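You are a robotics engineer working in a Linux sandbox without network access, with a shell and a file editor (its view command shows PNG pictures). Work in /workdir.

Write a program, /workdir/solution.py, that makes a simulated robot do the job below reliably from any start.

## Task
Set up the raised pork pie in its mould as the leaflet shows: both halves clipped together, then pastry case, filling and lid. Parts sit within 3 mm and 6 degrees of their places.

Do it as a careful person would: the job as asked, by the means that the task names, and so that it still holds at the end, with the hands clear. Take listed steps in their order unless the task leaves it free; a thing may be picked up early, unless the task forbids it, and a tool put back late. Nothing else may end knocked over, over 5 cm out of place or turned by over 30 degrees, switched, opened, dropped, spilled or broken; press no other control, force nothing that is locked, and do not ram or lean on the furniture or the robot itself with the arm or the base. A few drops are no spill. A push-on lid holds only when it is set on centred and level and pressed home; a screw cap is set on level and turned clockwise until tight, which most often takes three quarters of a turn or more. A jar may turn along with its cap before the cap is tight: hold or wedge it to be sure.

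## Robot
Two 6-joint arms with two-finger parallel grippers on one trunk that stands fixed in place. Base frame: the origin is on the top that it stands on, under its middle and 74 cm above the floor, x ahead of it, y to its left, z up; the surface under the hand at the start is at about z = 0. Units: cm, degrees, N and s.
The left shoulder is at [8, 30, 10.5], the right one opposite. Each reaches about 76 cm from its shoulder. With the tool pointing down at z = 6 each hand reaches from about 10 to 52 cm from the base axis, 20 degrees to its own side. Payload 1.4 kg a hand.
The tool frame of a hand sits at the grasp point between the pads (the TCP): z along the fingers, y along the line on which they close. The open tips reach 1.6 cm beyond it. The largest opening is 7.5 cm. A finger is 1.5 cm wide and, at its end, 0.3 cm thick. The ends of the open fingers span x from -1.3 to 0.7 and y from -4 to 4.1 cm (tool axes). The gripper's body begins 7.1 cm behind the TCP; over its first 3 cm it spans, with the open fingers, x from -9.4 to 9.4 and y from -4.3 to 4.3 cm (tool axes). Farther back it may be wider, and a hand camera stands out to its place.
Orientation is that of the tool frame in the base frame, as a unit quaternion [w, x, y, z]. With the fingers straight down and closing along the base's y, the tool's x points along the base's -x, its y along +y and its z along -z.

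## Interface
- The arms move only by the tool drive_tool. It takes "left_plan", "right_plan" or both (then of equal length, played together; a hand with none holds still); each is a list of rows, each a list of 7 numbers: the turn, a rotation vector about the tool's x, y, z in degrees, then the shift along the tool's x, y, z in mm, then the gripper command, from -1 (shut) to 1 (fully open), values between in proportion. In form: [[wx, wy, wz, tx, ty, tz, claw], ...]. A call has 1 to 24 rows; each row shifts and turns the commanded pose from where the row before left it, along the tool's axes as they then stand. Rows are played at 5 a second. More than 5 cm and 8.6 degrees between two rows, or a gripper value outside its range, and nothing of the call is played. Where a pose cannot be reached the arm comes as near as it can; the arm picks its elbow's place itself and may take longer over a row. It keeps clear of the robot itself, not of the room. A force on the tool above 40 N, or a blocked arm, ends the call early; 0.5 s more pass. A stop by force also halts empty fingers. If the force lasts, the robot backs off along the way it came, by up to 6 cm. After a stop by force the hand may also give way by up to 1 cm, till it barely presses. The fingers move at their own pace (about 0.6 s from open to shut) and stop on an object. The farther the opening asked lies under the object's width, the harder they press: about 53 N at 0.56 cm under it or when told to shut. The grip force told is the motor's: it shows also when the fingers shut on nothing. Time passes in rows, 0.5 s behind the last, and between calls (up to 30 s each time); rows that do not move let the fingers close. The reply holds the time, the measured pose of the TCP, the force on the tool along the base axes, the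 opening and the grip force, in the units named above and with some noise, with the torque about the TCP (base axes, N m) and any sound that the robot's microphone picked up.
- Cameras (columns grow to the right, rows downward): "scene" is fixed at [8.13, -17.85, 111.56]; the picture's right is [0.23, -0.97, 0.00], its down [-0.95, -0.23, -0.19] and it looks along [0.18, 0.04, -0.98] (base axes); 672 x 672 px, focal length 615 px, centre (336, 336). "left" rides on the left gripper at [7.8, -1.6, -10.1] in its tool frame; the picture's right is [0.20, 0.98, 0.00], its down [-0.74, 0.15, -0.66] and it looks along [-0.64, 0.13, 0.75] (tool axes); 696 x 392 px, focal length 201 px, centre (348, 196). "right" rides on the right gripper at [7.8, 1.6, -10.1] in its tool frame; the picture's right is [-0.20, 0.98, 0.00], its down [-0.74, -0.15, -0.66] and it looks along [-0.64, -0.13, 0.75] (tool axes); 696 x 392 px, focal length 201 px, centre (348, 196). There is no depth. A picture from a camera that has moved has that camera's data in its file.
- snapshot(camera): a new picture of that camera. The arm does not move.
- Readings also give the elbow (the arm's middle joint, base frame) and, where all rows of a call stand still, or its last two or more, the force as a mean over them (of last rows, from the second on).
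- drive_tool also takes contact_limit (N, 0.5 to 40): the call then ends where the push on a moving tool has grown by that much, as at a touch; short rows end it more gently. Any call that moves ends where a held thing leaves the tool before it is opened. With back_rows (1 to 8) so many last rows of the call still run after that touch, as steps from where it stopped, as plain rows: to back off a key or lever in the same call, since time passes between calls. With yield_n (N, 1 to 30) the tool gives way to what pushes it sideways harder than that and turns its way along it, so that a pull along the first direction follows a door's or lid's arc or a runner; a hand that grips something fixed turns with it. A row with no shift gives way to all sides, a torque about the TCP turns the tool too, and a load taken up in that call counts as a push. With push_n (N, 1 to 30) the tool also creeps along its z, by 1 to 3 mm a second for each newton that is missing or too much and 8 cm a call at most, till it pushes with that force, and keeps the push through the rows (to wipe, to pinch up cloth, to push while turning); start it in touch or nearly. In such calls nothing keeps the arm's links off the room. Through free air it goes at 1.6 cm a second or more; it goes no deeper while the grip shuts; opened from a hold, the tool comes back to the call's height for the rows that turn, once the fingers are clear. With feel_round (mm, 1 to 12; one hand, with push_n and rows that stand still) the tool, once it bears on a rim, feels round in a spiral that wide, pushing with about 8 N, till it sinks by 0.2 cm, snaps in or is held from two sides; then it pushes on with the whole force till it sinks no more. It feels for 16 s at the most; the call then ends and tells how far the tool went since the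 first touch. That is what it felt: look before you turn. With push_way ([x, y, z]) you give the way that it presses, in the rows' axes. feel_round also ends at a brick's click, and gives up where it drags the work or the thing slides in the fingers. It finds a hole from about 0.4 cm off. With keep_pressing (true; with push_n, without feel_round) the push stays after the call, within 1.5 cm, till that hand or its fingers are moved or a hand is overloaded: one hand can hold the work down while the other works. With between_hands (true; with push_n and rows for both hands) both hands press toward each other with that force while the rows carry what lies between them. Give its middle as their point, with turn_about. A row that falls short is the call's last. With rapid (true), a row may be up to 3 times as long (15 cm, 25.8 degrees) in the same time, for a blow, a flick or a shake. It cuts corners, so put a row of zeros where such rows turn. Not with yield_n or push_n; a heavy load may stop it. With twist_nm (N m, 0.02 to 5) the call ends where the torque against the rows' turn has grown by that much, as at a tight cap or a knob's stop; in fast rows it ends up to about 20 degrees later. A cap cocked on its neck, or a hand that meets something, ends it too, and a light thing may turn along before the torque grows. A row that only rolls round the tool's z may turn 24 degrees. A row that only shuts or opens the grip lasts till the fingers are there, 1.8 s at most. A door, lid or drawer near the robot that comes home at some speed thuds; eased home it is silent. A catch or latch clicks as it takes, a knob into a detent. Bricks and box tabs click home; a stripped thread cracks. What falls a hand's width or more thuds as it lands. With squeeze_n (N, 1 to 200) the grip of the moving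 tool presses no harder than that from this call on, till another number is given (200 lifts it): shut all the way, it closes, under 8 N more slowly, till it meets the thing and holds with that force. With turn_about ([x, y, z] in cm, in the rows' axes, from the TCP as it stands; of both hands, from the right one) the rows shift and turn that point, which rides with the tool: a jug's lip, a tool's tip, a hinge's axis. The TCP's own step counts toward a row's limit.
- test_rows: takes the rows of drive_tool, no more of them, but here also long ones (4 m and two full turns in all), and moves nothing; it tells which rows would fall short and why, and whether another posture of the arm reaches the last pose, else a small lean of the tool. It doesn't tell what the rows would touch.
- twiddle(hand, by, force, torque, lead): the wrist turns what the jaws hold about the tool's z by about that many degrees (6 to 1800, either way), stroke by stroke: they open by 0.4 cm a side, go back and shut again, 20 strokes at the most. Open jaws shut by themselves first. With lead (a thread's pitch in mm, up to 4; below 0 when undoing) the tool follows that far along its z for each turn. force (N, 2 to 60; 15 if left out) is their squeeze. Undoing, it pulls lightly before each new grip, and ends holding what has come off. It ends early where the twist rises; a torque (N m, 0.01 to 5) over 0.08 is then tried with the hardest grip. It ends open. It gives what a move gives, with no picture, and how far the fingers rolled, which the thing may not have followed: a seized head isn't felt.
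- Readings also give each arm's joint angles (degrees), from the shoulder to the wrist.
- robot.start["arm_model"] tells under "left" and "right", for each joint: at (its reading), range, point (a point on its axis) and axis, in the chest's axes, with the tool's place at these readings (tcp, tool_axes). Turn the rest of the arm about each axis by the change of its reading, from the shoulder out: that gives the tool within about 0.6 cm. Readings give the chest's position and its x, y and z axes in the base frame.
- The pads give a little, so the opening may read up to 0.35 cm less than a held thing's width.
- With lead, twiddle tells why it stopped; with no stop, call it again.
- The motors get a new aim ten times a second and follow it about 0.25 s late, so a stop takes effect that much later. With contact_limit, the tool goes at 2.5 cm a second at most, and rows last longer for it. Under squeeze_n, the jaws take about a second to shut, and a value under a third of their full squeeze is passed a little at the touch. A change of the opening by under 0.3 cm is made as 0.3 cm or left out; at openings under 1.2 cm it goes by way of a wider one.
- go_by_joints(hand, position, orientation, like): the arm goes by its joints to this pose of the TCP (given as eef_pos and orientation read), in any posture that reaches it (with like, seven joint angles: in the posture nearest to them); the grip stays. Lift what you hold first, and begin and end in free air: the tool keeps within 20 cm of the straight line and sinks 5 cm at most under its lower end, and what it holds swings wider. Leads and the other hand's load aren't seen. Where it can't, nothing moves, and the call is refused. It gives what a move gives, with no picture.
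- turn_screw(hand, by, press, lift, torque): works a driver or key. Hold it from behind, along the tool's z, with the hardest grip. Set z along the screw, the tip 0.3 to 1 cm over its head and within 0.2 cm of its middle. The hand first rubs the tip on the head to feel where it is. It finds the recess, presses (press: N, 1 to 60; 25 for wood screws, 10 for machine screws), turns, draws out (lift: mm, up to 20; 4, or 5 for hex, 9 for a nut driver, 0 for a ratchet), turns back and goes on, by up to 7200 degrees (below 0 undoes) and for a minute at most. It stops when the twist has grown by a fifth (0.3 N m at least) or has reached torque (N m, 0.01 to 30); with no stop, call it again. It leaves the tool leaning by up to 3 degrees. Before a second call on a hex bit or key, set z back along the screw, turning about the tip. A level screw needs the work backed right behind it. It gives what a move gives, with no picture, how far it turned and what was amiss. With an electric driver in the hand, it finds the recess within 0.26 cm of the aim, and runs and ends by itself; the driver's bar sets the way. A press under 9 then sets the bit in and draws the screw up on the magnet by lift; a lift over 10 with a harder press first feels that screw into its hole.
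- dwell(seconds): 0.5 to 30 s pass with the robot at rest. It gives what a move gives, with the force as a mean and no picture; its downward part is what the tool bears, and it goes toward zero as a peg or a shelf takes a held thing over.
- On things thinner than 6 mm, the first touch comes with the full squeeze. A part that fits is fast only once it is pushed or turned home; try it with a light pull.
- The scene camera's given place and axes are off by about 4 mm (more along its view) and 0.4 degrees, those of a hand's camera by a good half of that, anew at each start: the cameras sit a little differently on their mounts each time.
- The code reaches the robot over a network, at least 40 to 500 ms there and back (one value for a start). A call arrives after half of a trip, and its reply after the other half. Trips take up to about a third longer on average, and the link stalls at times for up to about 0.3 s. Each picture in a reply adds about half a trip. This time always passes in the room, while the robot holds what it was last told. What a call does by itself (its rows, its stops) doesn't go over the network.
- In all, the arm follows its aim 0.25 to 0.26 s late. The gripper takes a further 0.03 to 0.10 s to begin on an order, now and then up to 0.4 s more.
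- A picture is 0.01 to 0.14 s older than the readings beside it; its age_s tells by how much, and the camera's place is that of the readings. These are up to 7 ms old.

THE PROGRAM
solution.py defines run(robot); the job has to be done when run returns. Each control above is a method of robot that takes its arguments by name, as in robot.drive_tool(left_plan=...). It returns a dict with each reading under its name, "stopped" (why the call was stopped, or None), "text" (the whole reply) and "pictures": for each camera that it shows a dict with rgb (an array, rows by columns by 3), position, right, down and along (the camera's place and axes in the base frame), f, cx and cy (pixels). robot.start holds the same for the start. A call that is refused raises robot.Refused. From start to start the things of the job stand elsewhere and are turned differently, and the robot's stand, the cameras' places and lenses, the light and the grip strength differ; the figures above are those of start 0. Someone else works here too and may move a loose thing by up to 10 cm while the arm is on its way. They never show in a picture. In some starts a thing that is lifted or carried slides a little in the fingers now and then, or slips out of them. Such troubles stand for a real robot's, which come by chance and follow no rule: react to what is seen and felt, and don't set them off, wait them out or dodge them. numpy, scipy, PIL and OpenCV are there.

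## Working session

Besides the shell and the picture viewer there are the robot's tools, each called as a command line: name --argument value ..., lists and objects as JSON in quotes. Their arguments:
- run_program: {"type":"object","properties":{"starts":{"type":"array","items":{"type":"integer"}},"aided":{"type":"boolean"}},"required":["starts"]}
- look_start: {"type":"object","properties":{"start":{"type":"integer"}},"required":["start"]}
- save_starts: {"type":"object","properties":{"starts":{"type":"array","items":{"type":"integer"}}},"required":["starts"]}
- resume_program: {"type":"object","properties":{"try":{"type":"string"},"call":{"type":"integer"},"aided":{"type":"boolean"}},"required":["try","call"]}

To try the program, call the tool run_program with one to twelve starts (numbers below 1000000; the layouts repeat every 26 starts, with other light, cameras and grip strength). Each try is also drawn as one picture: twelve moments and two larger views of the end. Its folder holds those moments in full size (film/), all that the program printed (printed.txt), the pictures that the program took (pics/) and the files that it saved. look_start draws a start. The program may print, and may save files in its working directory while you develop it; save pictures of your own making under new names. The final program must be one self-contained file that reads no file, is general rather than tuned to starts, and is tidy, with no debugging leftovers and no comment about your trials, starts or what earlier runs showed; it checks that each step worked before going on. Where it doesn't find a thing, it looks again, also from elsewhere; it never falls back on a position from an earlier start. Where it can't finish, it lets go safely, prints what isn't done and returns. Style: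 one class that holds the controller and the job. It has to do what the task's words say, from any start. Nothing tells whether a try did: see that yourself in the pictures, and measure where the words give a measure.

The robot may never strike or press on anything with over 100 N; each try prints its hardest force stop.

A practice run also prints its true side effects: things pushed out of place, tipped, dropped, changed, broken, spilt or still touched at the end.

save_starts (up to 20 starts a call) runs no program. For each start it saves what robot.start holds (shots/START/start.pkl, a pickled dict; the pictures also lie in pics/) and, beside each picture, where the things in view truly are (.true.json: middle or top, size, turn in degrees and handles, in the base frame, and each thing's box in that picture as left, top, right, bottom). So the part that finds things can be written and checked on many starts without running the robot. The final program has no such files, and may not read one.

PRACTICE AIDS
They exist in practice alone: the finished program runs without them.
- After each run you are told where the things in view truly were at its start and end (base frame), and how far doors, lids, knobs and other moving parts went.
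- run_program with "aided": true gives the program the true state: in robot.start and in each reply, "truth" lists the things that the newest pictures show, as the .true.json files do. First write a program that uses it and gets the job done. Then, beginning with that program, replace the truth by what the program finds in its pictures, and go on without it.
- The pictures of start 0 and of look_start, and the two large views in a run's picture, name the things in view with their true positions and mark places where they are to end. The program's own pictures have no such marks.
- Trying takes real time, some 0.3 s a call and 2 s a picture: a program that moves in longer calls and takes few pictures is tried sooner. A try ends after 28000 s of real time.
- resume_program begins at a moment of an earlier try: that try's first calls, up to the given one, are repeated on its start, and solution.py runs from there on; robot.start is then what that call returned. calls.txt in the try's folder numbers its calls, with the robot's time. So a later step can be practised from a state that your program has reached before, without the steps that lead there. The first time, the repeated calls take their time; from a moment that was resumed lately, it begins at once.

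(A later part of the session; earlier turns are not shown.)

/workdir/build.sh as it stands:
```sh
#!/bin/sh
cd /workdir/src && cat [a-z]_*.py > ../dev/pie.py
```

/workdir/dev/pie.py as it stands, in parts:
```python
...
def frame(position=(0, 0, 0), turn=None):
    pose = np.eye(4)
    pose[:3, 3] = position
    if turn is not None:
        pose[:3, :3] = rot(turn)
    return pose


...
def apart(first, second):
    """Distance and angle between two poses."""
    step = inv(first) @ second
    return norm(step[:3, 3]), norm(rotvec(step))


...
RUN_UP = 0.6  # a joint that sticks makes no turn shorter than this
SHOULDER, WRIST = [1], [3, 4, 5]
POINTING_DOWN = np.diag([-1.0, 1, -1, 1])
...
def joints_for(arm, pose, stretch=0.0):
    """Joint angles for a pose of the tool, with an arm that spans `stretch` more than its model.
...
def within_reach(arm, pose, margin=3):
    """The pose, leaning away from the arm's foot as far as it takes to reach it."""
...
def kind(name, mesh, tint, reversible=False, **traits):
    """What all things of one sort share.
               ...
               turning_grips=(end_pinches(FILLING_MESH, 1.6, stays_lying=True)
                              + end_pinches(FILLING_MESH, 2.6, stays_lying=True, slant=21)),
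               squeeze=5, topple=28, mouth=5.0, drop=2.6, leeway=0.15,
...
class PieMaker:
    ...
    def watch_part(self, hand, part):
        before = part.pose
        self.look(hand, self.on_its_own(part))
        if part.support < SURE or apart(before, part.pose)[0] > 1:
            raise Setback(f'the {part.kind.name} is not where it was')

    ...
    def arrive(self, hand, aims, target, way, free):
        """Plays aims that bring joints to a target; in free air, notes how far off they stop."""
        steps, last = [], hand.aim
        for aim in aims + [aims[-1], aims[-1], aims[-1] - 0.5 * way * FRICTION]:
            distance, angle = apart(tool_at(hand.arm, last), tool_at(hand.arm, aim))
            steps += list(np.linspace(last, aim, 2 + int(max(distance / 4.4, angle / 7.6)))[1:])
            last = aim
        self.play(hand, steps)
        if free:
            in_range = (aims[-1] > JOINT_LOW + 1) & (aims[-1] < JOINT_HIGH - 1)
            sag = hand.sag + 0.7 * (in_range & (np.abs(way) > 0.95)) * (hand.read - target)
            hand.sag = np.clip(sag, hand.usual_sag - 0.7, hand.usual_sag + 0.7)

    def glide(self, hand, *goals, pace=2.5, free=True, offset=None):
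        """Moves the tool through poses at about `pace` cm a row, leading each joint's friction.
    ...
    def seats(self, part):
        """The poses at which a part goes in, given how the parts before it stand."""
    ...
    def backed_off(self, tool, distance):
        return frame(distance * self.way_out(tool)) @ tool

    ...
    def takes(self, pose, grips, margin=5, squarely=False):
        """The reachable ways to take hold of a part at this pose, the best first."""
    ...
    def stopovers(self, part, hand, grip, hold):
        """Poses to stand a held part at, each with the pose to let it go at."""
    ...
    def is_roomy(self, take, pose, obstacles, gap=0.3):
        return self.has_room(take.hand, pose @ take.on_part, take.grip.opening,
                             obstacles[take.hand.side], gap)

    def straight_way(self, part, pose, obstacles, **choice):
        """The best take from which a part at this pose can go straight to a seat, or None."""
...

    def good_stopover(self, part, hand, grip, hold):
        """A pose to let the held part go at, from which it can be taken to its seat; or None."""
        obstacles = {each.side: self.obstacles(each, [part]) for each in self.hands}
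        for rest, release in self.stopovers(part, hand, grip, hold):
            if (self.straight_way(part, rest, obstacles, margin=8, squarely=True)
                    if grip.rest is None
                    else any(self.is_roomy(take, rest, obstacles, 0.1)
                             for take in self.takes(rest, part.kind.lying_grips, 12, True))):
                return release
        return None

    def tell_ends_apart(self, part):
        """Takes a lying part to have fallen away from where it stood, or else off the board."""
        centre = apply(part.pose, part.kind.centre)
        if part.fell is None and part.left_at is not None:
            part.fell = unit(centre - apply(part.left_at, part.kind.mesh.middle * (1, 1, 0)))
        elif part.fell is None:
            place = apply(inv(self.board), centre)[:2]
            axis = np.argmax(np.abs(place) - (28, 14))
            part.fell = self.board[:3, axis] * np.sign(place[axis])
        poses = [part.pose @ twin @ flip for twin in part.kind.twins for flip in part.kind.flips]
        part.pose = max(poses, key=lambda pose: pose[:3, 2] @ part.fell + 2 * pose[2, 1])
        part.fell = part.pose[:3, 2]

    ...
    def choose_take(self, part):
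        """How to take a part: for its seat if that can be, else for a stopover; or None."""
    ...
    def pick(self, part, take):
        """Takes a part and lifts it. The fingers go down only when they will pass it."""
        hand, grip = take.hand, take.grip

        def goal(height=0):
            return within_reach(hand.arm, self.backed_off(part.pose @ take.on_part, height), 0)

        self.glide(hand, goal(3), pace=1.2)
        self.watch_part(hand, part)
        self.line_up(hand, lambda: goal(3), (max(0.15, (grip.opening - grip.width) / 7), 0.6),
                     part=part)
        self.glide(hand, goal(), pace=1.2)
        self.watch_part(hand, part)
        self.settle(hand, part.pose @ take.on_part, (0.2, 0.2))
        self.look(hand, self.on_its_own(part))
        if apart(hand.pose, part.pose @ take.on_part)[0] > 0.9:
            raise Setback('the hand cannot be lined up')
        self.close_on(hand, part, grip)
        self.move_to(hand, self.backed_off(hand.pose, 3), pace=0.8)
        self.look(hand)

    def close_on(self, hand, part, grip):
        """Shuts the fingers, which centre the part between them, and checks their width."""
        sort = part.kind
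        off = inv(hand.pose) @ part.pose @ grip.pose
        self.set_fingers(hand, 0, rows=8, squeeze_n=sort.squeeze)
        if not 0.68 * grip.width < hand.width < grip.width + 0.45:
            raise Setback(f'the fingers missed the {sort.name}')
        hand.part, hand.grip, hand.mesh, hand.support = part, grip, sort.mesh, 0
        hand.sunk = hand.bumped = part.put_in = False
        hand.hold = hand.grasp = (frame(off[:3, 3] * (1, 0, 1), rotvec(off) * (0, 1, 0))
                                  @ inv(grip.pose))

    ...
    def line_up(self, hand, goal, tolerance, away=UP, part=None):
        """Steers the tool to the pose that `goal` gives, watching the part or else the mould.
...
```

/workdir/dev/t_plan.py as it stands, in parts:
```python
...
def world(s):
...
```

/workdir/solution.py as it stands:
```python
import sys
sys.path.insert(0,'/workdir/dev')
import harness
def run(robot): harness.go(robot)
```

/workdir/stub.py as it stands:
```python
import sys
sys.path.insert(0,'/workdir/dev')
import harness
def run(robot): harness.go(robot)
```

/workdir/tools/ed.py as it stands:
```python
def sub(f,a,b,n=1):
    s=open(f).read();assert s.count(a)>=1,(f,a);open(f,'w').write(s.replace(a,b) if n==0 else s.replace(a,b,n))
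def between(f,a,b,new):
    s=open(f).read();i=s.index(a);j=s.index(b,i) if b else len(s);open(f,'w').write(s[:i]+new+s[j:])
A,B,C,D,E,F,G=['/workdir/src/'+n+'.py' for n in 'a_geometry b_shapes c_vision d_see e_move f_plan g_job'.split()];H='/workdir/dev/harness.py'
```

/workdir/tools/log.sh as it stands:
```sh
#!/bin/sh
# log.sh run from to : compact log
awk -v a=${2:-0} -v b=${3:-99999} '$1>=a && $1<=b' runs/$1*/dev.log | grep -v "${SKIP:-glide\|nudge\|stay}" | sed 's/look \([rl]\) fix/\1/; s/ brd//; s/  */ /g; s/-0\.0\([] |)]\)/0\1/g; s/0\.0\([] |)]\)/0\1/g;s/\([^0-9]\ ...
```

```bash
cd /workdir && PYTHONPATH=tools python3 - <<'E'
from ed import *
sub(G,'''        hand, grip = take.hand, take.grip

        def goal(height=0):
            return within_reach(hand.arm, self.backed_off(part.pose @ take.on_part, height), 0)

        self.glide(hand, goal(3), pace=1.2)
        self.watch_part(hand, part)
        self.line_up(hand, lambda: goal(3), (max(0.15, (grip.opening - grip.width) / 7), 0.6),
                     part=part)
        self.glide(hand, goal(), pace=1.2)
''','''        hand, grip = take.hand, take.grip

        def goal(height=grip.depth + 1.6):
            return within_reach(hand.arm, self.backed_off(part.pose @ take.on_part, height), 0)

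        self.glide(hand, goal(), pace=1.2)
        self.watch_part(hand, part)
        self.line_up(hand, goal, (max(0.15, (grip.opening - grip.width) / 7), 0.6), part=part)
        self.glide(hand, goal(0), pace=1.2)
''')
sub(G,"hand.width < grip.width + 0.45:","hand.width < grip.width + grip.slant / 31:")
sub(E,'''        """Plays aims that bring joints to a target; in free air, notes how far off they stop."""
''','''        """Plays aims that bring joints to a target; in free air, notes how far off they stop.

        An arm that is stretched out sways, and tells nothing of that.
        """
''')
sub(E,"        if free:\n            in_range","        if free and hand.read[ELBOW] > 52:\n            in_range")
sub(A,"SHOULDER, WRIST = [1], [3, 4, 5]","SHOULDER, ELBOW, WRIST = [1], 2, [3, 4, 5]")
between(F,"    def good_stopover(","    def tell_ends_apart",'''    def good_stopover(self, part, hand, grip, hold):
        """A pose to let the held part go at, from which it can be taken to its seat; or None."""
        obstacles = {each.side: self.obstacles(each, [part]) for each in self.hands}

        def leads_on(rest):
            if grip.rest is None:
                return self.straight_way(part, rest, obstacles, margin=8, squarely=True)
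            return any(self.is_roomy(take, rest, obstacles, 0.1)
                       for take in self.takes(rest, part.kind.lying_grips, 12, squarely=True))

        return next((release for rest, release in self.stopovers(part, hand, grip, hold)
                     if leads_on(rest)), None)

''')
E
./build.sh; cd dev; cat > t_fill2.py <<'E'
from t_plan import *
m=world(16)
for p in m.parts[:5]:p.pose=min(m.seats(p),key=lambda q:apart(q,p.pose)[0]);p.placed=True
p=m.parts[5]
for q in ([30.23,14.49,2.27,40.2,102.2,102.2],[28.39,12.41,1.56,38.5,2.9,156.0],[29.06,12.77,1.02,27.5,5.0,140.8],[28.42,12.56,1.32,36.3,11.2,153.7],[28.45,12.69,1.24,34.1,6.3,151.6]):
    p.pose=m.board@frame(q[:3],q[3:]);p.left_at=p.fell=None;w=m.choose_take(p)
    print(w and f" | {w.hand.side[0]} c{w.cost:.0f} w{w.grip.width:.1f} roll{apart(w.on_part,w.grip.pose)[1]:.0f} J{joints_for(w.hand.arm,p.pose@w.on_part).round().astype(int)}")
E
python3 t_fill2.py; sed -i 's/slant=21/slant=35/' pie.py; python3 t_fill2.py | head -1
```

```text
 | r c44 w4.1 roll21 J[-43  57  43  58 -19 -83]
 | r c17 w4.5 roll14 J[ -39   57   42   72    2 -112]
 | r c47 w7.3 roll0 J[-49  45  65  36 -21   2]
 | r c21 w4.5 roll21 J[ -38   55   47   68    4 -111]
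 | r c19 w4.5 roll21 J[-42  54  47  61  15  63]
None
```

```bash
cd /workdir && ./build.sh && cp stub.py solution.py && cat dev/inject.json; awk 'length>100' dev/pie.py
```

```text
{"max":30}
```

run_program --starts '[2013,276,302,328,268,294,262,281]' --aided true

```text
start 2013: the program ran to its end; ended at 769 s after 326 calls; force stops 0; side effects: none; picture: runs/098_start2013/film.png
truly, at the start (base frame, cm): mould half middle [27.2, -3.0, 4.1], turned -90.0 degrees; mould half middle [42.9, -18.6, 4.1], turned 95.0 degrees; mould clip middle [19.5, -9.0, 4.3], turned -90.0 degrees; mould clip middle [19.5, -35.0, 4.3], turned -90.0 degrees; pastry case middle [38.2, -38.2, 4.3], turned 165.0 degrees; pork filling middle [15.7, -42.1, 3.6], turned 149.0 degrees; pastry lid middle [28.5, -42.0, 3.7], turned -90.0 degrees; mould base middle [29.0, -22.0, 1.9], turned -90.0 degrees; red prep board middle [29.0, -22.0, 1.8], turned -90.0 degrees
truly, at the end (base frame, cm): mould half middle [30.7, -22.0, 4.4], turned -90.0 degrees; mould half middle [27.2, -21.9, 4.4], turned 89.0 degrees; mould clip middle [29.0, -15.8, 4.6], turned 90.0 degrees; mould clip middle [28.9, -28.4, 4.6], turned -90.0 degrees; pastry case middle [29.1, -22.0, 5.0], turned -89.0 degrees; pastry lid middle [29.1, -22.0, 8.6], turned -90.0 degrees
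The mould half is 0.3 cm and 0 degrees off its place.
The pie is set up.

start 276: the program ran to its end; ended at 959 s after 373 calls; force stops 0; side effects: none; picture: runs/098_start276/film.png
truly, at the start (base frame, cm): mould half middle [35.9, -12.2, 4.1], turned -105.0 degrees; mould half middle [45.6, -17.8, 4.1], turned 80.0 degrees; mould clip middle [24.5, -24.0, 4.3], turned -90.0 degrees; mould clip middle [24.5, -50.0, 4.3], turned -90.0 degrees; pastry case middle [45.3, -56.1, 4.3], turned -174.0 degrees; pork filling middle [46.8, -66.4, 3.1], turned 62.0 degrees; pastry lid middle [33.5, -57.0, 3.7], turned -90.0 degrees; mould base middle [34.0, -37.0, 1.9], turned -90.0 degrees; red prep board middle [34.0, -37.0, 1.8], turned -90.0 degrees
truly, at the end (base frame, cm): mould half middle [32.3, -37.1, 4.4], turned 90.0 degrees; mould clip middle [33.9, -31.0, 4.6], turned 91.0 degrees; mould clip middle [34.0, -43.2, 4.6], turned -91.0 degrees; pastry case middle [34.0, -36.9, 5.0], turned 89.0 degrees; pastry lid middle [34.1, -37.0, 8.6], turned -91.0 degrees
The pie is set up.

start 302: the program ran to its end; ended at 1011 s after 418 calls; force stops 0; side effects: none; picture: runs/098_start302/film.png
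truly, at the start (base frame, cm): mould half middle [35.9, -12.2, 4.1], turned -105.0 degrees; mould half middle [45.6, -17.8, 4.1], turned 80.0 degrees; mould clip middle [24.5, -24.0, 4.3], turned -90.0 degrees; mould clip middle [24.5, -50.0, 4.3], turned -90.0 degrees; pastry case middle [45.3, -56.1, 4.3], turned -174.0 degrees; pork filling middle [46.8, -66.4, 3.1], turned 62.0 degrees; pastry lid middle [33.5, -57.0, 3.7], turned -90.0 degrees; mould base middle [34.0, -37.0, 1.9], turned -90.0 degrees; red prep board middle [34.0, -37.0, 1.8], turned -90.0 degrees
truly, at the end (base frame, cm): mould half middle [32.2, -36.9, 4.4], turned 91.0 degrees; mould clip middle [33.9, -30.9, 4.6], turned 90.0 degrees; mould clip middle [34.0, -43.0, 4.6], turned -90.0 degrees; pastry case middle [34.0, -36.9, 5.0], turned 93.0 degrees; pastry lid middle [34.1, -37.1, 8.6], turned -90.0 degrees
The mould clip is 0.3 cm and 0 degrees off its place.
The mould clip is 0.2 cm and 1 degrees off its place.
Setback: the pork filling has slipped out.
The pie is set up.

start 328: the program ran to its end; ended at 760 s after 320 calls; force stops 0; side effects: none; picture: runs/098_start328/film.png
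truly, at the start (base frame, cm): mould half middle [35.9, -12.2, 4.1], turned -105.0 degrees; mould half middle [45.6, -17.8, 4.1], turned 80.0 degrees; mould clip middle [24.5, -24.0, 4.3], turned -90.0 degrees; mould clip middle [24.5, -50.0, 4.3], turned -90.0 degrees; pastry case middle [45.3, -56.1, 4.3], turned -174.0 degrees; pork filling middle [46.8, -66.4, 3.1], turned 62.0 degrees; pastry lid middle [33.5, -57.0, 3.7], turned -90.0 degrees; mould base middle [34.0, -37.0, 1.9], turned -90.0 degrees; red prep board middle [34.0, -37.0, 1.8], turned -90.0 degrees
truly, at the end (base frame, cm): mould half middle [32.2, -37.1, 4.4], turned 89.0 degrees; mould clip middle [33.9, -31.0, 4.6], turned 90.0 degrees; mould clip middle [33.8, -43.1, 4.6], turned -91.0 degrees; pastry case middle [34.0, -37.1, 5.0], turned 89.0 degrees; pastry lid middle [34.1, -37.2, 8.6], turned -91.0 degrees; mould base middle [34.0, -37.0, 1.9], turned -90.0 degrees; red prep board middle [34.0, -37.0, 1.8], turned -90.0 degrees
The pie is set up.

start 268: the program ran to its end; ended at 742 s after 342 calls; force stops 0; side effects: none; picture: runs/098_start268/film.png
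truly, at the start (base frame, cm): mould half middle [32.0, -12.2, 4.1], turned 87.0 degrees; mould half middle [41.7, -13.0, 4.1], turned -90.0 degrees; mould clip middle [24.5, -19.0, 4.3], turned -90.0 degrees; mould clip middle [24.5, -45.0, 4.3], turned -90.0 degrees; pastry case middle [45.3, -25.3, 4.3], turned 163.0 degrees; pork filling middle [24.0, -62.5, 2.7], turned -158.0 degrees; pastry lid middle [33.5, -52.0, 3.7], turned -90.0 degrees; mould base middle [34.0, -32.0, 1.9], turned -90.0 degrees; red prep board middle [34.0, -32.0, 1.8], turned -90.0 degrees
truly, at the end (base frame, cm): mould half middle [35.7, -32.0, 4.4], turned -90.0 degrees; mould half middle [32.3, -32.1, 4.4], turned 90.0 degrees; mould clip middle [34.0, -26.0, 4.6], turned 90.0 degrees; mould clip middle [33.9, -38.2, 4.6], turned -90.0 degrees; pastry case middle [34.0, -32.0, 5.0], turned 90.0 degrees; pastry lid middle [34.1, -32.0, 8.6], turned -90.0 degrees
The pie is set up.

start 294: the program ran to its end; ended at 1331 s after 572 calls; force stops 0; side effects: none; picture: runs/098_start294/film.png
truly, at the start (base frame, cm): mould half middle [32.0, -12.2, 4.1], turned 87.0 degrees; mould half middle [41.7, -13.0, 4.1], turned -90.0 degrees; mould clip middle [24.5, -19.0, 4.3], turned -90.0 degrees; mould clip middle [24.5, -45.0, 4.3], turned -90.0 degrees; pastry case middle [45.3, -25.3, 4.3], turned 163.0 degrees; pork filling middle [24.0, -62.5, 2.7], turned -158.0 degrees; pastry lid middle [33.5, -52.0, 3.7], turned -90.0 degrees; mould base middle [34.0, -32.0, 1.9], turned -90.0 degrees; red prep board middle [34.0, -32.0, 1.8], turned -90.0 degrees
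truly, at the end (base frame, cm): mould half middle [32.3, -32.0, 4.4], turned 90.0 degrees; mould clip middle [34.0, -25.9, 4.6], turned 90.0 degrees; mould clip middle [33.9, -38.2, 4.6], turned -90.0 degrees; pastry case middle [33.9, -31.9, 5.0], turned 90.0 degrees; pastry lid middle [34.0, -32.0, 8.6], turned -90.0 degrees; mould base middle [34.0, -32.0, 1.9], turned -90.0 degrees
The mould clip is 0.2 cm and 0 degrees off its place.
Setback: the mould clip has slipped out.
Setback: the mould clip has slipped out.
Setback: the mould clip is not where it was.
Setback: the mould clip is not where it was.
Setback: the mould clip has slipped out.
The mould clip is 0.3 cm and 0 degrees off its place.
Setback: the pork filling has slipped out.
Setback: the pork filling has slipped out.
The pie is set up.

start 262: the program ran to its end; ended at 723 s after 318 calls; force stops 0; side effects: none; picture: runs/098_start262/film.png
truly, at the start (base frame, cm): mould half middle [25.6, -2.9, 4.1], turned 14.0 degrees; mould half middle [39.4, -14.7, 4.1], turned -178.0 degrees; mould clip middle [19.5, -14.0, 4.3], turned -90.0 degrees; mould clip middle [19.5, -40.0, 4.3], turned -90.0 degrees; pastry case middle [40.7, -39.8, 4.3], turned 7.0 degrees; pork filling middle [11.6, -42.1, 2.3], turned 89.0 degrees; pastry lid middle [28.5, -47.0, 3.7], turned -90.0 degrees; mould base middle [29.0, -27.0, 1.9], turned -90.0 degrees; red prep board middle [29.0, -27.0, 1.8], turned -90.0 degrees
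truly, at the end (base frame, cm): mould half middle [27.3, -26.9, 4.4], turned 90.0 degrees; mould half middle [30.6, -27.0, 4.4], turned -90.0 degrees; mould clip middle [28.9, -20.8, 4.6], turned 90.0 degrees; mould clip middle [28.9, -33.1, 4.6], turned -91.0 degrees; pastry case middle [28.9, -26.9, 5.0], turned 90.0 degrees; pastry lid middle [28.9, -27.1, 8.6], turned -91.0 degrees
The pie is set up.

start 281: the program ran to its end; ended at 1122 s after 485 calls; force stops 0; side effects: none; picture: runs/098_start281/film.png
truly, at the start (base frame, cm): mould half middle [40.7, 24.9, 1.7], turned 168.0 degrees; mould half middle [44.1, 9.3, 4.1], turned -177.0 degrees; mould clip middle [24.5, 6.0, 4.3], turned -90.0 degrees; mould clip middle [24.5, -20.0, 4.3], turned -90.0 degrees; pastry case middle [43.5, -27.0, 4.3], turned -90.0 degrees; pork filling middle [24.2, -14.4, 3.6], turned -3.0 degrees; pastry lid middle [33.5, -27.0, 3.7], turned -90.0 degrees; mould base middle [34.0, -7.0, 1.9], turned -90.0 degrees; red prep board middle [34.0, -7.0, 1.8], turned -90.0 degrees; pork pie leaflet middle [64.7, -11.9, 13.3], turned -95.0 degrees
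truly, at the end (base frame, cm): mould half middle [32.3, -7.1, 4.4], turned 90.0 degrees; mould half middle [35.6, -7.1, 4.4], turned -90.0 degrees; mould clip middle [33.9, -1.0, 4.6], turned 92.0 degrees; mould clip middle [33.9, -13.1, 4.6], turned -89.0 degrees; pastry case middle [34.0, -7.0, 5.0], turned -88.0 degrees; pork filling middle [34.0, -7.0, 4.8], turned -91.0 degrees; pastry lid middle [34.1, -7.0, 8.6], turned -91.0 degrees
The mould half is 0.3 cm and 1 degrees off its place.
The mould clip is 0.3 cm and 2 degrees off its place.
The mould clip is 0.2 cm and 0 degrees off its place.
The mould clip is 0.4 cm and 0 degrees off its place.
The pie is set up.
```

```bash
cd /workdir; cp -r src /tmp/src_ctx19b; cp dev/pie.py candidate_098.py; for d in runs/098*; do echo $d; grep "SEATED lid\|SEATED filling" $d/dev.log | tail -2 | sed 's/  */ /g; s/\[.*\] TRUE//' | cut -c1-250; grep "!!\|BUG\|DOUBT" $d/dev.log | cut -c1-150; done
```

```text
runs/098_start2013
283 SEATED filling True s0.37 0.13 1.0  hal(0 0.05 0.0 0/0) hal(-0.1 -0.15 0.0 -1/0) cli(-0.05 0 0.0 0/0) cli(0.25 -0.1 0.0 0/0) cas(0 0.1 0.0 1/0) fil(0 0.1 0.1 2/0)
322 SEATED lid True s0.43 0.09 0.4  hal(0 0.05 0.0 0/0) hal(-0.1 -0.15 0.0 -1/0) cli(-0.05 0 0.0 0/0) cli(0.25 -0.1 0.0 0/0) cas(0 0.1 0.0 1/0) fil(0 0.1 0.1 2/0) lid(0 0.1 0.1 0/0)
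runs/098_start262
278 SEATED filling True s0.51 0.18 0.6  hal(-0.1 -0.05 0.0 0/0) hal(0 -0.05 0.0 0/0) cli(-0.05 -0.1 0.0 0/0) cli(-0.05 -0.2 0.0 -1/0) cas(-0.1 -0.1 0.0 0/0) fil(0.1 -0.2 0.1 0/0)
314 SEATED lid True s0.56 0.11 0.7  hal(-0.1 -0.05 0.0 0/0) hal(0 -0.05 0.0 0/0) cli(-0.05 -0.1 0.0 0/0) cli(-0.05 -0.1 0.0 -1/0) cas(-0.1 -0.1 0.0 0/0) fil(0.1 -0.1 0.1 0/0) lid(0.1 -0.1 0.1 -1/0)
runs/098_start268
292 SEATED filling True s0.51 0.03 0.4  hal(0 0.05 0.0 0/0) hal(0.1 -0.05 0.0 0/0) cli(0.15 0 0.0 0/0) cli(0.05 -0.1 0.0 0/0) cas(0 0 0.0 0/0) fil(0 0 0.1 1/0)
338 SEATED lid True s0.54 0.07 0.0  hal(0 0.05 0.0 0/0) hal(0.1 -0.05 0.0 0/0) cli(0.15 0 0.0 0/0) cli(0.05 -0.1 0.0 0/0) cas(0 0 0.0 0/0) fil(0 0 0.1 1/0) lid(0 0.1 0.1 0/0)
runs/098_start276
328 SEATED filling True s0.31 0.15 0.2  hal(0.1 -0.05 0.0 0/0) hal(0.1 0.05 0.0 0/0) cli(0.15 -0.1 0.0 1/0) cli(0.05 0 0.0 -1/0) cas(-0.1 0 0.0 -1/0) fil(0 -0.1 0.1 0/0)
369 SEATED lid True s0.44 0.09 1.1  hal(0.1 -0.05 0.0 0/0) hal(0.1 0.05 0.0 0/0) cli(0.15 -0.1 0.0 1/0) cli(0.05 0 0.0 -1/0) cas(-0.1 0 0.0 -1/0) fil(0 -0.1 0.1 0/0) lid(0 0.1 0.1 -1/0)
226  DOUBT moved clip s0.66 [6.54 -0.04 0.30|-0.0 0.0 -0.9]
267  !! SYNC [ 0.05  0.5  -0.47  0.56  0.11  0.  ] None
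runs/098_start281
396 SEATED filling True s0.45 0.06 0.9  hal(0.1 0.05 0.0 2/0) hal(0.1 0.15 0.0 2/0) cli(0.15 -0.1 0.0 2/0) cli(0.35 0.3 0.0 2/0) cas(0 0 0.0 2/0) fil(0 0 0.1 0/0)
481 SEATED lid True s0.47 0.07 1.0  hal(0.1 -0.05 0.0 0/0) hal(0.1 -0.05 0.0 0/0) cli(0.15 -0.1 0.0 2/0) cli(-0.05 -0.1 0.0 1/0) cas(0 0 0.0 2/0) fil(0 0 0.1 -1/0) lid(0 0.1 0.1 -1/0)
 88  !! SYNC [-0.    0.44 -0.86  0.42 -0.   -0.  ] None
244  !! SYNC [-0.06 -0.4   0.27 -0.36 -0.04 -0.04] None
396  DOUBT moved clip s0.51 [6.55 0.48 0.30|-0.0 0.0 12.8]
484  !! SYNC [-0.04 -0.02 -0.2   0.38  0.01  0.05] None
runs/098_start294
522 SEATED filling True s0.36 0.03 0.3  hal(0 -0.05 0.0 0/0) hal(0 -0.05 0.0 0/0) cli(0.05 0 0.0 0/0) cli(0.05 -0.1 0.0 0/0) cas(-0.1 -0.1 0.0 -1/0) fil(0 0 0.1 -2/0)
568 SEATED lid True s0.47 0.05 0.6  hal(0 -0.05 0.0 0/0) hal(0 -0.05 0.0 0/0) cli(0.05 0 0.0 0/0) cli(0.05 -0.1 0.0 0/0) cas(-0.1 -0.1 0.0 0/0) fil(0 0 0.1 -2/0) lid(0 0 0.1 0/0)
254  !! SYNC [-0.13  0.09 -0.4   0.34 -0.16 -0.03] None
runs/098_start302
368 SEATED filling True s0.37 0.13 0.5  hal(-0.1 -0.15 0.0 1/0) hal(-0.1 0.05 0.0 0/0) cli(0.05 -0.1 0.0 0/0) cli(-0.15 0 0.0 0/0) cas(-0.1 0 0.0 3/0) fil(-0.1 0 0.1 3/0)
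414 SEATED lid True s0.37 0.08 0.3  hal(-0.1 -0.15 0.0 1/0) hal(-0.1 -0.05 0.0 0/0) cli(0.05 -0.1 0.0 0/0) cli(-0.15 0 0.0 0/0) cas(-0.1 0 0.0 3/0) fil(-0.1 0 0.1 3/0) lid(0.1 0.1 0.1 0/0)
 48  !! SYNC [-0.   -0.07  0.72 -0.39 -0.03 -0.02] None
174  DOUBT moved clip s0.59 [6.57 -0.07 0.30|0.0 0.0 -0.1]
321  !! SYNC [ 0.13 -0.01 -0.36  0.21 -0.04 -0.13] None
329  !! SYNC [ 0.02  0.21 -0.4   0.38  0.09  0.16] None
runs/098_start328
279 SEATED filling True s0.44 0.13 0.4  hal(0.1 -0.15 0.0 -1/0) hal(0.1 -0.05 0.0 0/0) cli(0.15 -0.1 0.0 0/0) cli(-0.05 -0.2 0.0 -1/0) cas(0.1 0 0.0 -1/0) fil(0 0.1 0.1 0/0)
316 SEATED lid True s0.53 0.14 0.8  hal(0.1 -0.15 0.0 -1/0) hal(0.1 -0.05 0.0 0/0) cli(0.15 -0.1 0.0 0/0) cli(-0.05 -0.2 0.0 -1/0) cas(0.1 0 0.0 -1/0) fil(0 0.1 0.1 0/0) lid(0.2 0.1 0.1 -1/0)
174  DOUBT moved clip s0.72 [6.52 -0.13 0.30|-0.0 0.0 0.4]
267  !! SYNC [-0.01 -0.31  0.36 -0.05 -0.   -0.01] None
```

```bash
cd /workdir && for s in 276 302 328 268; do echo == $s; a=$(grep "take filling" runs/098_start$s/dev.log | head -1 | awk '{print $1}'); SKIP="nudge\|stay" tools/log.sh 098_start$s $a $((a+30)) | cut -c1-170; done
```

```text
== 276
238 stock filling off [1. 1. .] 11 (26, 23)
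238 take filling right 18.0 [-.15 .36 2.72|-64.9 -29.0 -156.6] aside [-42. 50. 54. 53. 9. 56.]
240 glide r 3 [ 46. -66. 10.] miss [-.04 .05 .28]
242 r .32 .85
242 inspect filling .40 [28.41 12.75 1.48|30.4 5.4 152.5] e(-.1 .3 .3 2 22/23)
242 take filling right 18.2 [-.15 .36 2.72|-64.9 -29.0 -156.6] aside [-40. 51. 52. 57. 18. 64.]
243 glide r 1 [ 46. -65. 8.] miss [.06 .01 .32]
244 r .07 .82 filling .52/1.0[28.41 12.74 154.0] e(-.1 .3 .3 3 22/23)
245 glide r 1 [ 47. -66. 4.] miss [-.14 . .42]
246 r .17 .80 filling .67/1.0[28.34 12.76 154.5] e(0 .4 .3 3 23/23)
248 r .07 .73 filling .66/1.0[28.30 12.77 154.8] e(0 .4 .3 4 23/23)
249 fingers 0 -> 4.39 6.8 N
250 glide r 1 [ 46. -65. 7.] miss [-.1 .26 -1.19]
251 r .19 .80 held .31 at [28.25 12.17 2.10|30.8 -16.8 163.7] e(-.1 .1 .4 5 24/30) Fz-1.6 SLID[-.37 .00 -.82|0 0 0]
253 glide r 3 [ 48. -65. 6.] miss [-.15 .13 -.32]
254 grip 4.39 7.4 sag [-.15 -.39 .21 -.04 -.37 -.08]
255 r .10 .71 held .28 at [28.41 13.24 2.24|21.9 -15.4 157.7] e(0 .3 .4 5 19/24) Fz-.9
256 glide r 1 [ 48. -65. 4.] miss [-. .01 -.11]
257 r .03 .74 held .28 at [28.49 13.21 .61|22.8 -12.5 157.4] e(0 .3 .4 6 18/24) Fz.6
259 fingers 5.74 -> 5.8 .2 N
260 glide r 1 [ 47. -65. 7.] miss [-.02 .04 -.76]
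262 glide r 3 [-11. -51. 16.] miss [-.14 -.06 -.19]
264 stock filling off [1. 1. .] 8 (39, 23)
264 take filling right 26.1 [-.19 .47 2.68|-63.2 -38.0 -152.5] aside [-46. 56. 43. 63. -4. 56.]
266 glide r 3 [ 46. -65. 10.] miss [-.04 .03 -.59]
267 !! SYNC [ .05 .5 -.47 .56 .11 . ] None
268 r .14 .86
268 inspect filling .39 [28.31 13.11 1.41|39.3 10.2 159.3] e(.1 .1 .1 10 28/23)
268 take filling right 25.1 [-.19 .47 2.68|-63.2 -38.0 -152.5] aside [-43. 49. 56. 51. 5. 53.]
== 302
264 stock
264 take filling right 20.1 [-.15 .36 2.72|-64.9 -29.0 -156.6] aside [-42. 57. 41. 64. 13. 60.]
266 glide r 2 [ 46. -66. 10.] miss [-.05 -.1 .06]
268 r .29 .78
268 inspect filling .31 [28.36 12.70 1.51|31.2 7.0 152.9] e(-.1 .3 .3 3 23/23)
268 take filling right 18.5 [-.15 .36 2.72|-64.9 -29.0 -156.6] aside [-41. 53. 48. 60. 17. 63.]
269 glide r 1 [ 46. -66. 8.] miss [-.14 .06 -.24]
270 r .05 .80 filling .51/1.0[28.36 12.70 153.8] e(-.1 .3 .3 3 23/23)
271 glide r 1 [ 47. -66. 4.] miss [-.14 .04 -.13]
272 r .14 .71 filling .62/1.0[28.31 12.77 154.4] e(0 .4 .3 3 23/23)
276 r .04 .73 filling .60/1.0[28.28 12.77 154.4] e(0 .4 .3 3 23/23)
277 fingers 0 -> 4.38 8.5 N
278 glide r 1 [ 46. -66. 7.] miss [-.26 .13 -.82]
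279 r .25 .75 held .27 at [28.47 12.03 2.35|30.5 -14.9 164.1] e(-.1 .1 .2 4 23/29) Fz-.9 SLID[-.12 .00 -.28|0 0 0]
281 glide r 3 [ 47. -66. 6.] miss [-.1 -.04 -.28]
282 grip 4.38 9.1 sag [ .02 -.26 .32 -.32 -.06 .16]
283 r .08 .67 held .25 at [28.64 13.08 2.04|22.2 -14.5 157.1] e(0 .1 .3 3 19/25) Fz.0
284 glide r 1 [ 47. -66. 4.] miss [-.2 .08 -.11]
285 r .08 .67 held .26 at [28.56 12.95 .82|23.4 -12.2 157.1] e(0 .2 .4 4 19/25) Fz-.9 SLID[-.14 -.00 -.27|0 0 0]
287 fingers 5.74 -> 5.77 .7 N
288 glide r 1 [ 47. -66. 7.] miss [-.15 -.02 -.17]
290 glide r 3 [ -5. -54. 17.] miss [-.02 .02 .02]
292 stock filling off [. 1. .] 1 (43, 23)
292 take filling NONE
294 glide r 2 [ 45. -64. 13.] miss [-.02 -.09 -.07]
== 328
219 stock
219 take filling right 22.0 [-1.39 .36 2.90|-20.4 31.6 5.9] aside [ -38. 57. 43. 69. 5. -112.]
222 glide r 3 [ 46. -68. 9.] miss [-.27 -.13 -.11]
224 r .11 .63
224 inspect filling .64 [28.69 12.61 1.28|34.3 6.8 149.3] e(-.2 -.2 0 -1 26/23)
224 take filling right 24.1 [-.19 .47 2.68|-63.2 -38.0 -152.5] aside [-43. 49. 57. 50. 12. 62.]
227 glide r 3 [ 45. -67. 9.] miss [-.09 .2 -.57]
229 r .48 .87
229 inspect filling .43 [28.46 12.65 1.25|34.2 9.7 151.9] e(-.1 0 0 2 26/23)
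229 take filling right 24.2 [-.19 .47 2.68|-63.2 -38.0 -152.5] aside [-43. 50. 55. 52. 12. 59.]
230 glide r 1 [ 46. -67. 8.] miss [-.03 .05 -.03]
231 r .20 .87 filling .58/1.0[28.50 12.66 153.6] e(-.1 0 0 3 25/23)
232 glide r 1 [ 47. -67. 4.] miss [ .15 -.09 .62]
233 r .25 .86 filling .68/1.0[28.55 12.68 153.9] e(-.1 0 0 3 25/23)
236 r .11 .85 filling .67/1.0[28.55 12.69 153.9] e(-.1 0 0 3 25/23)
237 fingers 0 -> 5.16 4.2 N
238 glide r 1 [ 46. -67. 7.] miss [-.22 .29 -1.38]
239 r .27 .86 held .45 at [28.66 12.63 .28|32.1 -21.8 166.5] e(0 -.3 -.2 5 26/28) Fz-1.9 SLID[.28 -.00 .70|0 0 0]
241 glide r 3 [ 44. -52. 8.] miss [.1 .17 .27]
242 grip 4.38 7.0 sag [-. .73 .17 .57 -.06 -.11]
243 r .04 .84 held .48 at [14.59 9.26 2.72|1.4 -1.5 165.7] e(0 -.1 -.1 2 1/5) Fz-1.0 SLID[-.00 .09 .00|3.8 0 4.0]
244 glide r 1 [ 43. -52. 6.] miss [ .07 .07 -.03]
245 r .10 .87 held .55 at [14.79 9.17 .64|.3 -.2 170.8] e(0 -.2 0 2 0/4) Fz-1.5
247 fingers 5.74 -> 5.76 .1 N
248 glide r 1 [ 44. -52. 9.] miss [ .27 -.07 .3 ]
== 268
211 stock base off [ 1. -1. -.] 0 (0, 0) filling off [ 1. -2. -.] -2 (30, 22) lid off [ 1. -1. -.] -0 (0, 0)
211 take filling right 13.8 [-.77 .36 2.81|-20.9 -9.9 -1.8] aside [-61. 37. 75. 74. -12. -77.]
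213 glide r 3 [ 25. -65. 9.] miss [-.19 -.1 .2 ]
215 r 1.78 .73
215 inspect filling .63 [29.65 -10.01 .81|22.6 19.0 111.1] e(.1 0 0 -0 25/22)
215 take filling right 9.9 [1.18 .24 2.77|0 21.9 178.7] aside [-68. 38. 77. 75. -7. 89.]
218 glide r 3 [ 27. -64. 9.] miss [-.18 .02 -.08]
220 r 1.19 .79
220 inspect filling .60 [29.50 -10.14 .78|23.0 13.9 112.2] e(-.2 .2 0 0 23/22)
220 take filling right 8.5 [-.78 .24 2.85|-14.0 -10 -1.2] aside [-64. 33. 82. 71. -20. -85.]
223 glide r 3 [ 24. -65. 9.] miss [ .04 -.1 .18]
225 r .49 .80
225 inspect filling .63 [29.66 -9.99 .81|22.6 18.7 110.8] e(.1 0 0 -1 25/22)
226 glide r 1 [ 25. -65. 8.] miss [ .08 -.04 -.03]
227 r .25 .79 filling .66/1.0[29.63 -9.98 111.9] e(.1 0 0 -0 24/22)
228 glide r 1 [ 24. -64. 3.] miss [-.15 .14 -.5 ]
229 r .43 .73 filling .66/1.0[29.66 -9.92 111.1] e(.2 0 0 -1 24/22)
233 r .07 .75 filling .70/1.0[29.71 -9.91 111.0] e(.2 0 0 -1 23/22)
234 fingers 0 -> 4.8 5.8 N
235 glide r 1 [ 25. -65. 6.] miss [ .06 . -.12]
236 r .20 .77 held .47 at [30.52 -9.58 1.63|12.3 3.8 114.2] e(.1 0 .1 -1 11/16) Fz-1.9 SLID[-.00 -.07 .00|-1.4 0 -5.3]
237 glide r 1 [ 26. -55. 7.] miss [ . .2 -.21]
238 grip 4.42 7.8 sag [ .03 .22 .45 -.2 -.21 .09]
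239 r .58 .61 held .51 at [20.24 -8.80 2.39|.6 1.2 151.0] e(-.1 -.2 .4 -0 1/6) Fz-.4
240 glide r 1 [ 26. -55. 5.] miss [-.06 .01 .15]
241 r .20 .62 held .48 at [20.75 -8.88 .94|.1 .2 150.4] e(-.1 -.2 .3 -1 0/6) Fz-1.0
```

```bash
cd /workdir && grep "SEATED\|unmoved" runs/098_start2013/dev.log | sed 's/  */ /g' | cut -c1-230; echo; grep "SEATED\|unmoved\|DOUBT\|PINCH" runs/098_start281/dev.log | sed 's/  */ /g' | cut -c1-250 | tail -22
```

```text
 40 SEATED half False s0.50 0.28 0.4 [0.26 0.04 0.30|0.0 -0.1 -0.4] TRUE hal(0.1 -0.05 0.0 -1/0)
 50 SEATED half True s0.48 0.13 0.6 [0.10 0.06 0.30|-0.0 0.0 -0.6] TRUE hal(0.1 -0.05 0.0 -1/0)
 84 unmoved half s0.39 [0.14 0.10 0.30|0.0 -0.1 -1.9]
 84 SEATED half True s0.43 0.12 0.2 [0.10 -0.07 0.30|0.1 0.1 -179.9] TRUE hal(0.1 0.15 0.0 1/0) hal(0 -0.05 0.0 1/0)
128 unmoved half s0.47 [0.19 0.17 0.30|0.0 -0.1 -2.1]
128 unmoved half s0.60 [0.01 -0.12 0.30|0.1 0.1 -178.8]
128 SEATED clip True s0.43 0.19 0.3 [6.34 -0.00 0.30|0.0 0.0 -0.3] TRUE hal(0.1 0.05 0.0 0/0) hal(0 -0.05 0.0 0/0) cli(0.25 -0.1 0.0 0/0)
167 unmoved half s0.45 [0.15 0.04 0.30|0.0 -0.1 -1.8]
167 unmoved half s0.43 [-0.12 -0.04 0.30|0.0 -0.0 179.1]
167 unmoved clip s0.00 [6.34 -0.00 0.30|0.0 0.0 -0.3]
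167 SEATED clip True s0.49 0.05 1.0 [-6.15 0.05 0.30|0.0 0.0 -179.0] TRUE hal(0.1 0.05 0.0 0/0) hal(0 -0.05 0.0 0/0) cli(0.05 0.1 0.0 0/0) cli(0.25 -0.1 0.0 0/0)
202 unmoved clip s0.64 [6.31 -0.03 0.30|0.0 -0.1 -0.5]
202 unmoved clip s0.53 [-6.38 0.10 0.30|0.0 -0.0 179.5]
202 SEATED case True s0.65 0.08 0.7 [0.04 0.07 0.70|0.0 -0.1 -0.7] TRUE hal(0.1 0.05 0.0 0/0) hal(0 -0.05 0.0 0/0) cli(0.05 0.1 0.0 0/0) cli(0.25 -0.1 0.0 0/0) cas(0.1 0.1 0.0 -1/0)
283 unmoved clip s0.56 [6.41 -0.07 0.30|-0.0 -0.0 2.3]
283 unmoved clip s0.63 [-6.11 0.04 0.30|0.0 -0.0 -179.6]
283 SEATED filling True s0.37 0.13 1.0 [-0.08 0.10 1.30|-0.0 -0.0 1.0] TRUE hal(0 0.05 0.0 0/0) hal(-0.1 -0.15 0.0 -1/0) cli(-0.05 0 0.0 0/0) cli(0.25 -0.1 0.0 0/0) cas(0 0.1 0.0 1/0) fil(0 0.1 0.1 2/0)
322 unmoved clip s0.57 [6.42 0.07 0.30|0.0 0.0 0.1]
322 unmoved clip s0.57 [-6.19 0.13 0.30|0.0 -0.0 -179.3]
322 SEATED lid True s0.43 0.09 0.4 [-0.02 0.09 5.60|0.0 0.0 -0.4] TRUE hal(0 0.05 0.0 0/0) hal(-0.1 -0.15 0.0 -1/0) cli(-0.05 0 0.0 0/0) cli(0.25 -0.1 0.0 0/0) cas(0 0.1 0.0 1/0) fil(0 0.1 0.1 2/0) lid(0 0.1 0.1 0/0)

271 SEATED clip True s0.57 0.20 0.9 [-5.95 0.00 0.30|0.0 -0.0 -179.1] TRUE hal(0 -0.05 0.0 0/0) hal(0 0.05 0.0 0/0) cli(0.05 0 0.0 -1/0) cli(0.05 0 0.0 0/0)
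305 unmoved clip s0.60 [6.09 0.08 0.30|0.0 -0.0 0.4]
305 unmoved clip s0.59 [-6.40 -0.01 0.30|0.0 -0.0 178.8]
305 SEATED case True s0.64 0.09 0.4 [-0.08 0.04 0.70|0.1 0.1 -179.6] TRUE hal(0 -0.05 0.0 0/0) hal(0 0.05 0.0 0/0) cli(0.05 0 0.0 -1/0) cli(0.05 0 0.0 0/0) cas(0 0 0.0 0/0)
368 PINCH [ 1. -1.] tw 0 [0.00 -0.22 1.30|0.0 -0.0 -179.0] [-0.07 -0.07 0.70|-0.0 0.0 -179.6] TRUE hal(0 -0.05 0.0 0/0) hal(0 0.05 0.0 0/0) cli(0.05 0 0.0 -1/0) cli(0.05 0 0.0 0/0) cas(0 -0.1 0.0 0/0) fil(0.1 -0.2 0.1 2/0)
384 PINCH [-30. 30.] tw 0 [-0.10 -0.22 1.30|0.0 -0.0 -179.2] [-0.13 -0.22 0.70|0.1 0.1 -177.2] TRUE hal(-0.1 -0.25 0.0 2/0) hal(-0.1 -0.05 0.0 2/0) cli(-0.05 -0.3 0.0 2/0) cli(0.15 0.1 0.0 2/0) cas(-0.1 -0.3 0.0 3/0) fil(-0.1 -0.2 0.1 2/0)
396 DOUBT moved clip s0.51 [6.55 0.48 0.30|-0.0 0.0 12.8]
396 unmoved clip s0.58 [-5.97 -0.11 0.30|0.0 -0.0 179.8]
396 SEATED filling True s0.45 0.06 0.9 [-0.02 -0.05 1.30|0.1 0.1 -179.1] TRUE hal(0.1 0.05 0.0 2/0) hal(0.1 0.15 0.0 2/0) cli(0.15 -0.1 0.0 2/0) cli(0.35 0.3 0.0 2/0) cas(0 0 0.0 2/0) fil(0 0 0.1 0/0)
405 SEATED clip False s0.47 0.35 0.8 [6.06 0.34 0.30|-0.0 -0.0 0.8] TRUE hal(0.1 0.05 0.0 2/0) hal(0.1 0.15 0.0 2/0) cli(0.15 -0.1 0.0 2/0) cli(0.35 0.3 0.0 2/0) cas(0 0 0.0 2/0) fil(0 0 0.1 0/0)
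417 unmoved half s0.47 [0.19 -0.08 0.30|0.0 -0.0 -179.1]
417 unmoved half s0.50 [0.01 0.09 0.30|0.0 -0.0 0.1]
417 unmoved clip s0.59 [-5.97 -0.11 0.30|0.0 -0.0 179.8]
417 SEATED clip False s0.57 0.35 0.1 [6.50 0.04 0.30|0.0 0.0 -0.1] TRUE hal(0.1 -0.05 0.0 0/0) hal(0.1 -0.05 0.0 0/0) cli(0.15 -0.1 0.0 2/0) cli(0.25 0 0.0 0/0) cas(0 0 0.0 2/0) fil(0 0 0.1 0/0)
425 SEATED clip False s0.60 0.32 0.7 [6.47 0.02 0.30|0.1 -0.0 -0.7] TRUE hal(0.1 -0.05 0.0 0/0) hal(0.1 -0.05 0.0 0/0) cli(0.15 -0.1 0.0 2/0) cli(0.25 0 0.0 0/0) cas(0 0 0.0 2/0) fil(0 0 0.1 0/0)
441 unmoved half s0.48 [0.12 -0.09 0.30|0.0 -0.0 179.1]
441 unmoved half s0.53 [0.01 0.08 0.30|0.0 -0.0 0.1]
441 unmoved clip s0.58 [-5.97 -0.11 0.30|0.0 -0.0 179.8]
441 SEATED clip True s0.50 0.12 0.2 [6.21 -0.10 0.30|0.1 -0.0 0.2] TRUE hal(0.1 -0.05 0.0 0/0) hal(0.1 -0.05 0.0 0/0) cli(0.15 -0.1 0.0 2/0) cli(-0.05 -0.1 0.0 1/0) cas(0 0 0.0 2/0) fil(0 0 0.1 0/0)
481 unmoved clip s0.65 [6.15 0.07 0.30|-0.0 -0.0 0.6]
481 unmoved clip s0.59 [-6.00 -0.08 0.30|-0.0 -0.1 179.4]
481 SEATED lid True s0.47 0.07 1.0 [0.03 0.06 5.60|0.0 0.0 -1.0] TRUE hal(0.1 -0.05 0.0 0/0) hal(0.1 -0.05 0.0 0/0) cli(0.15 -0.1 0.0 2/0) cli(-0.05 -0.1 0.0 1/0) cas(0 0 0.0 2/0) fil(0 0 0.1 -1/0) lid(0 0.1 0.1 -1/0)
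```

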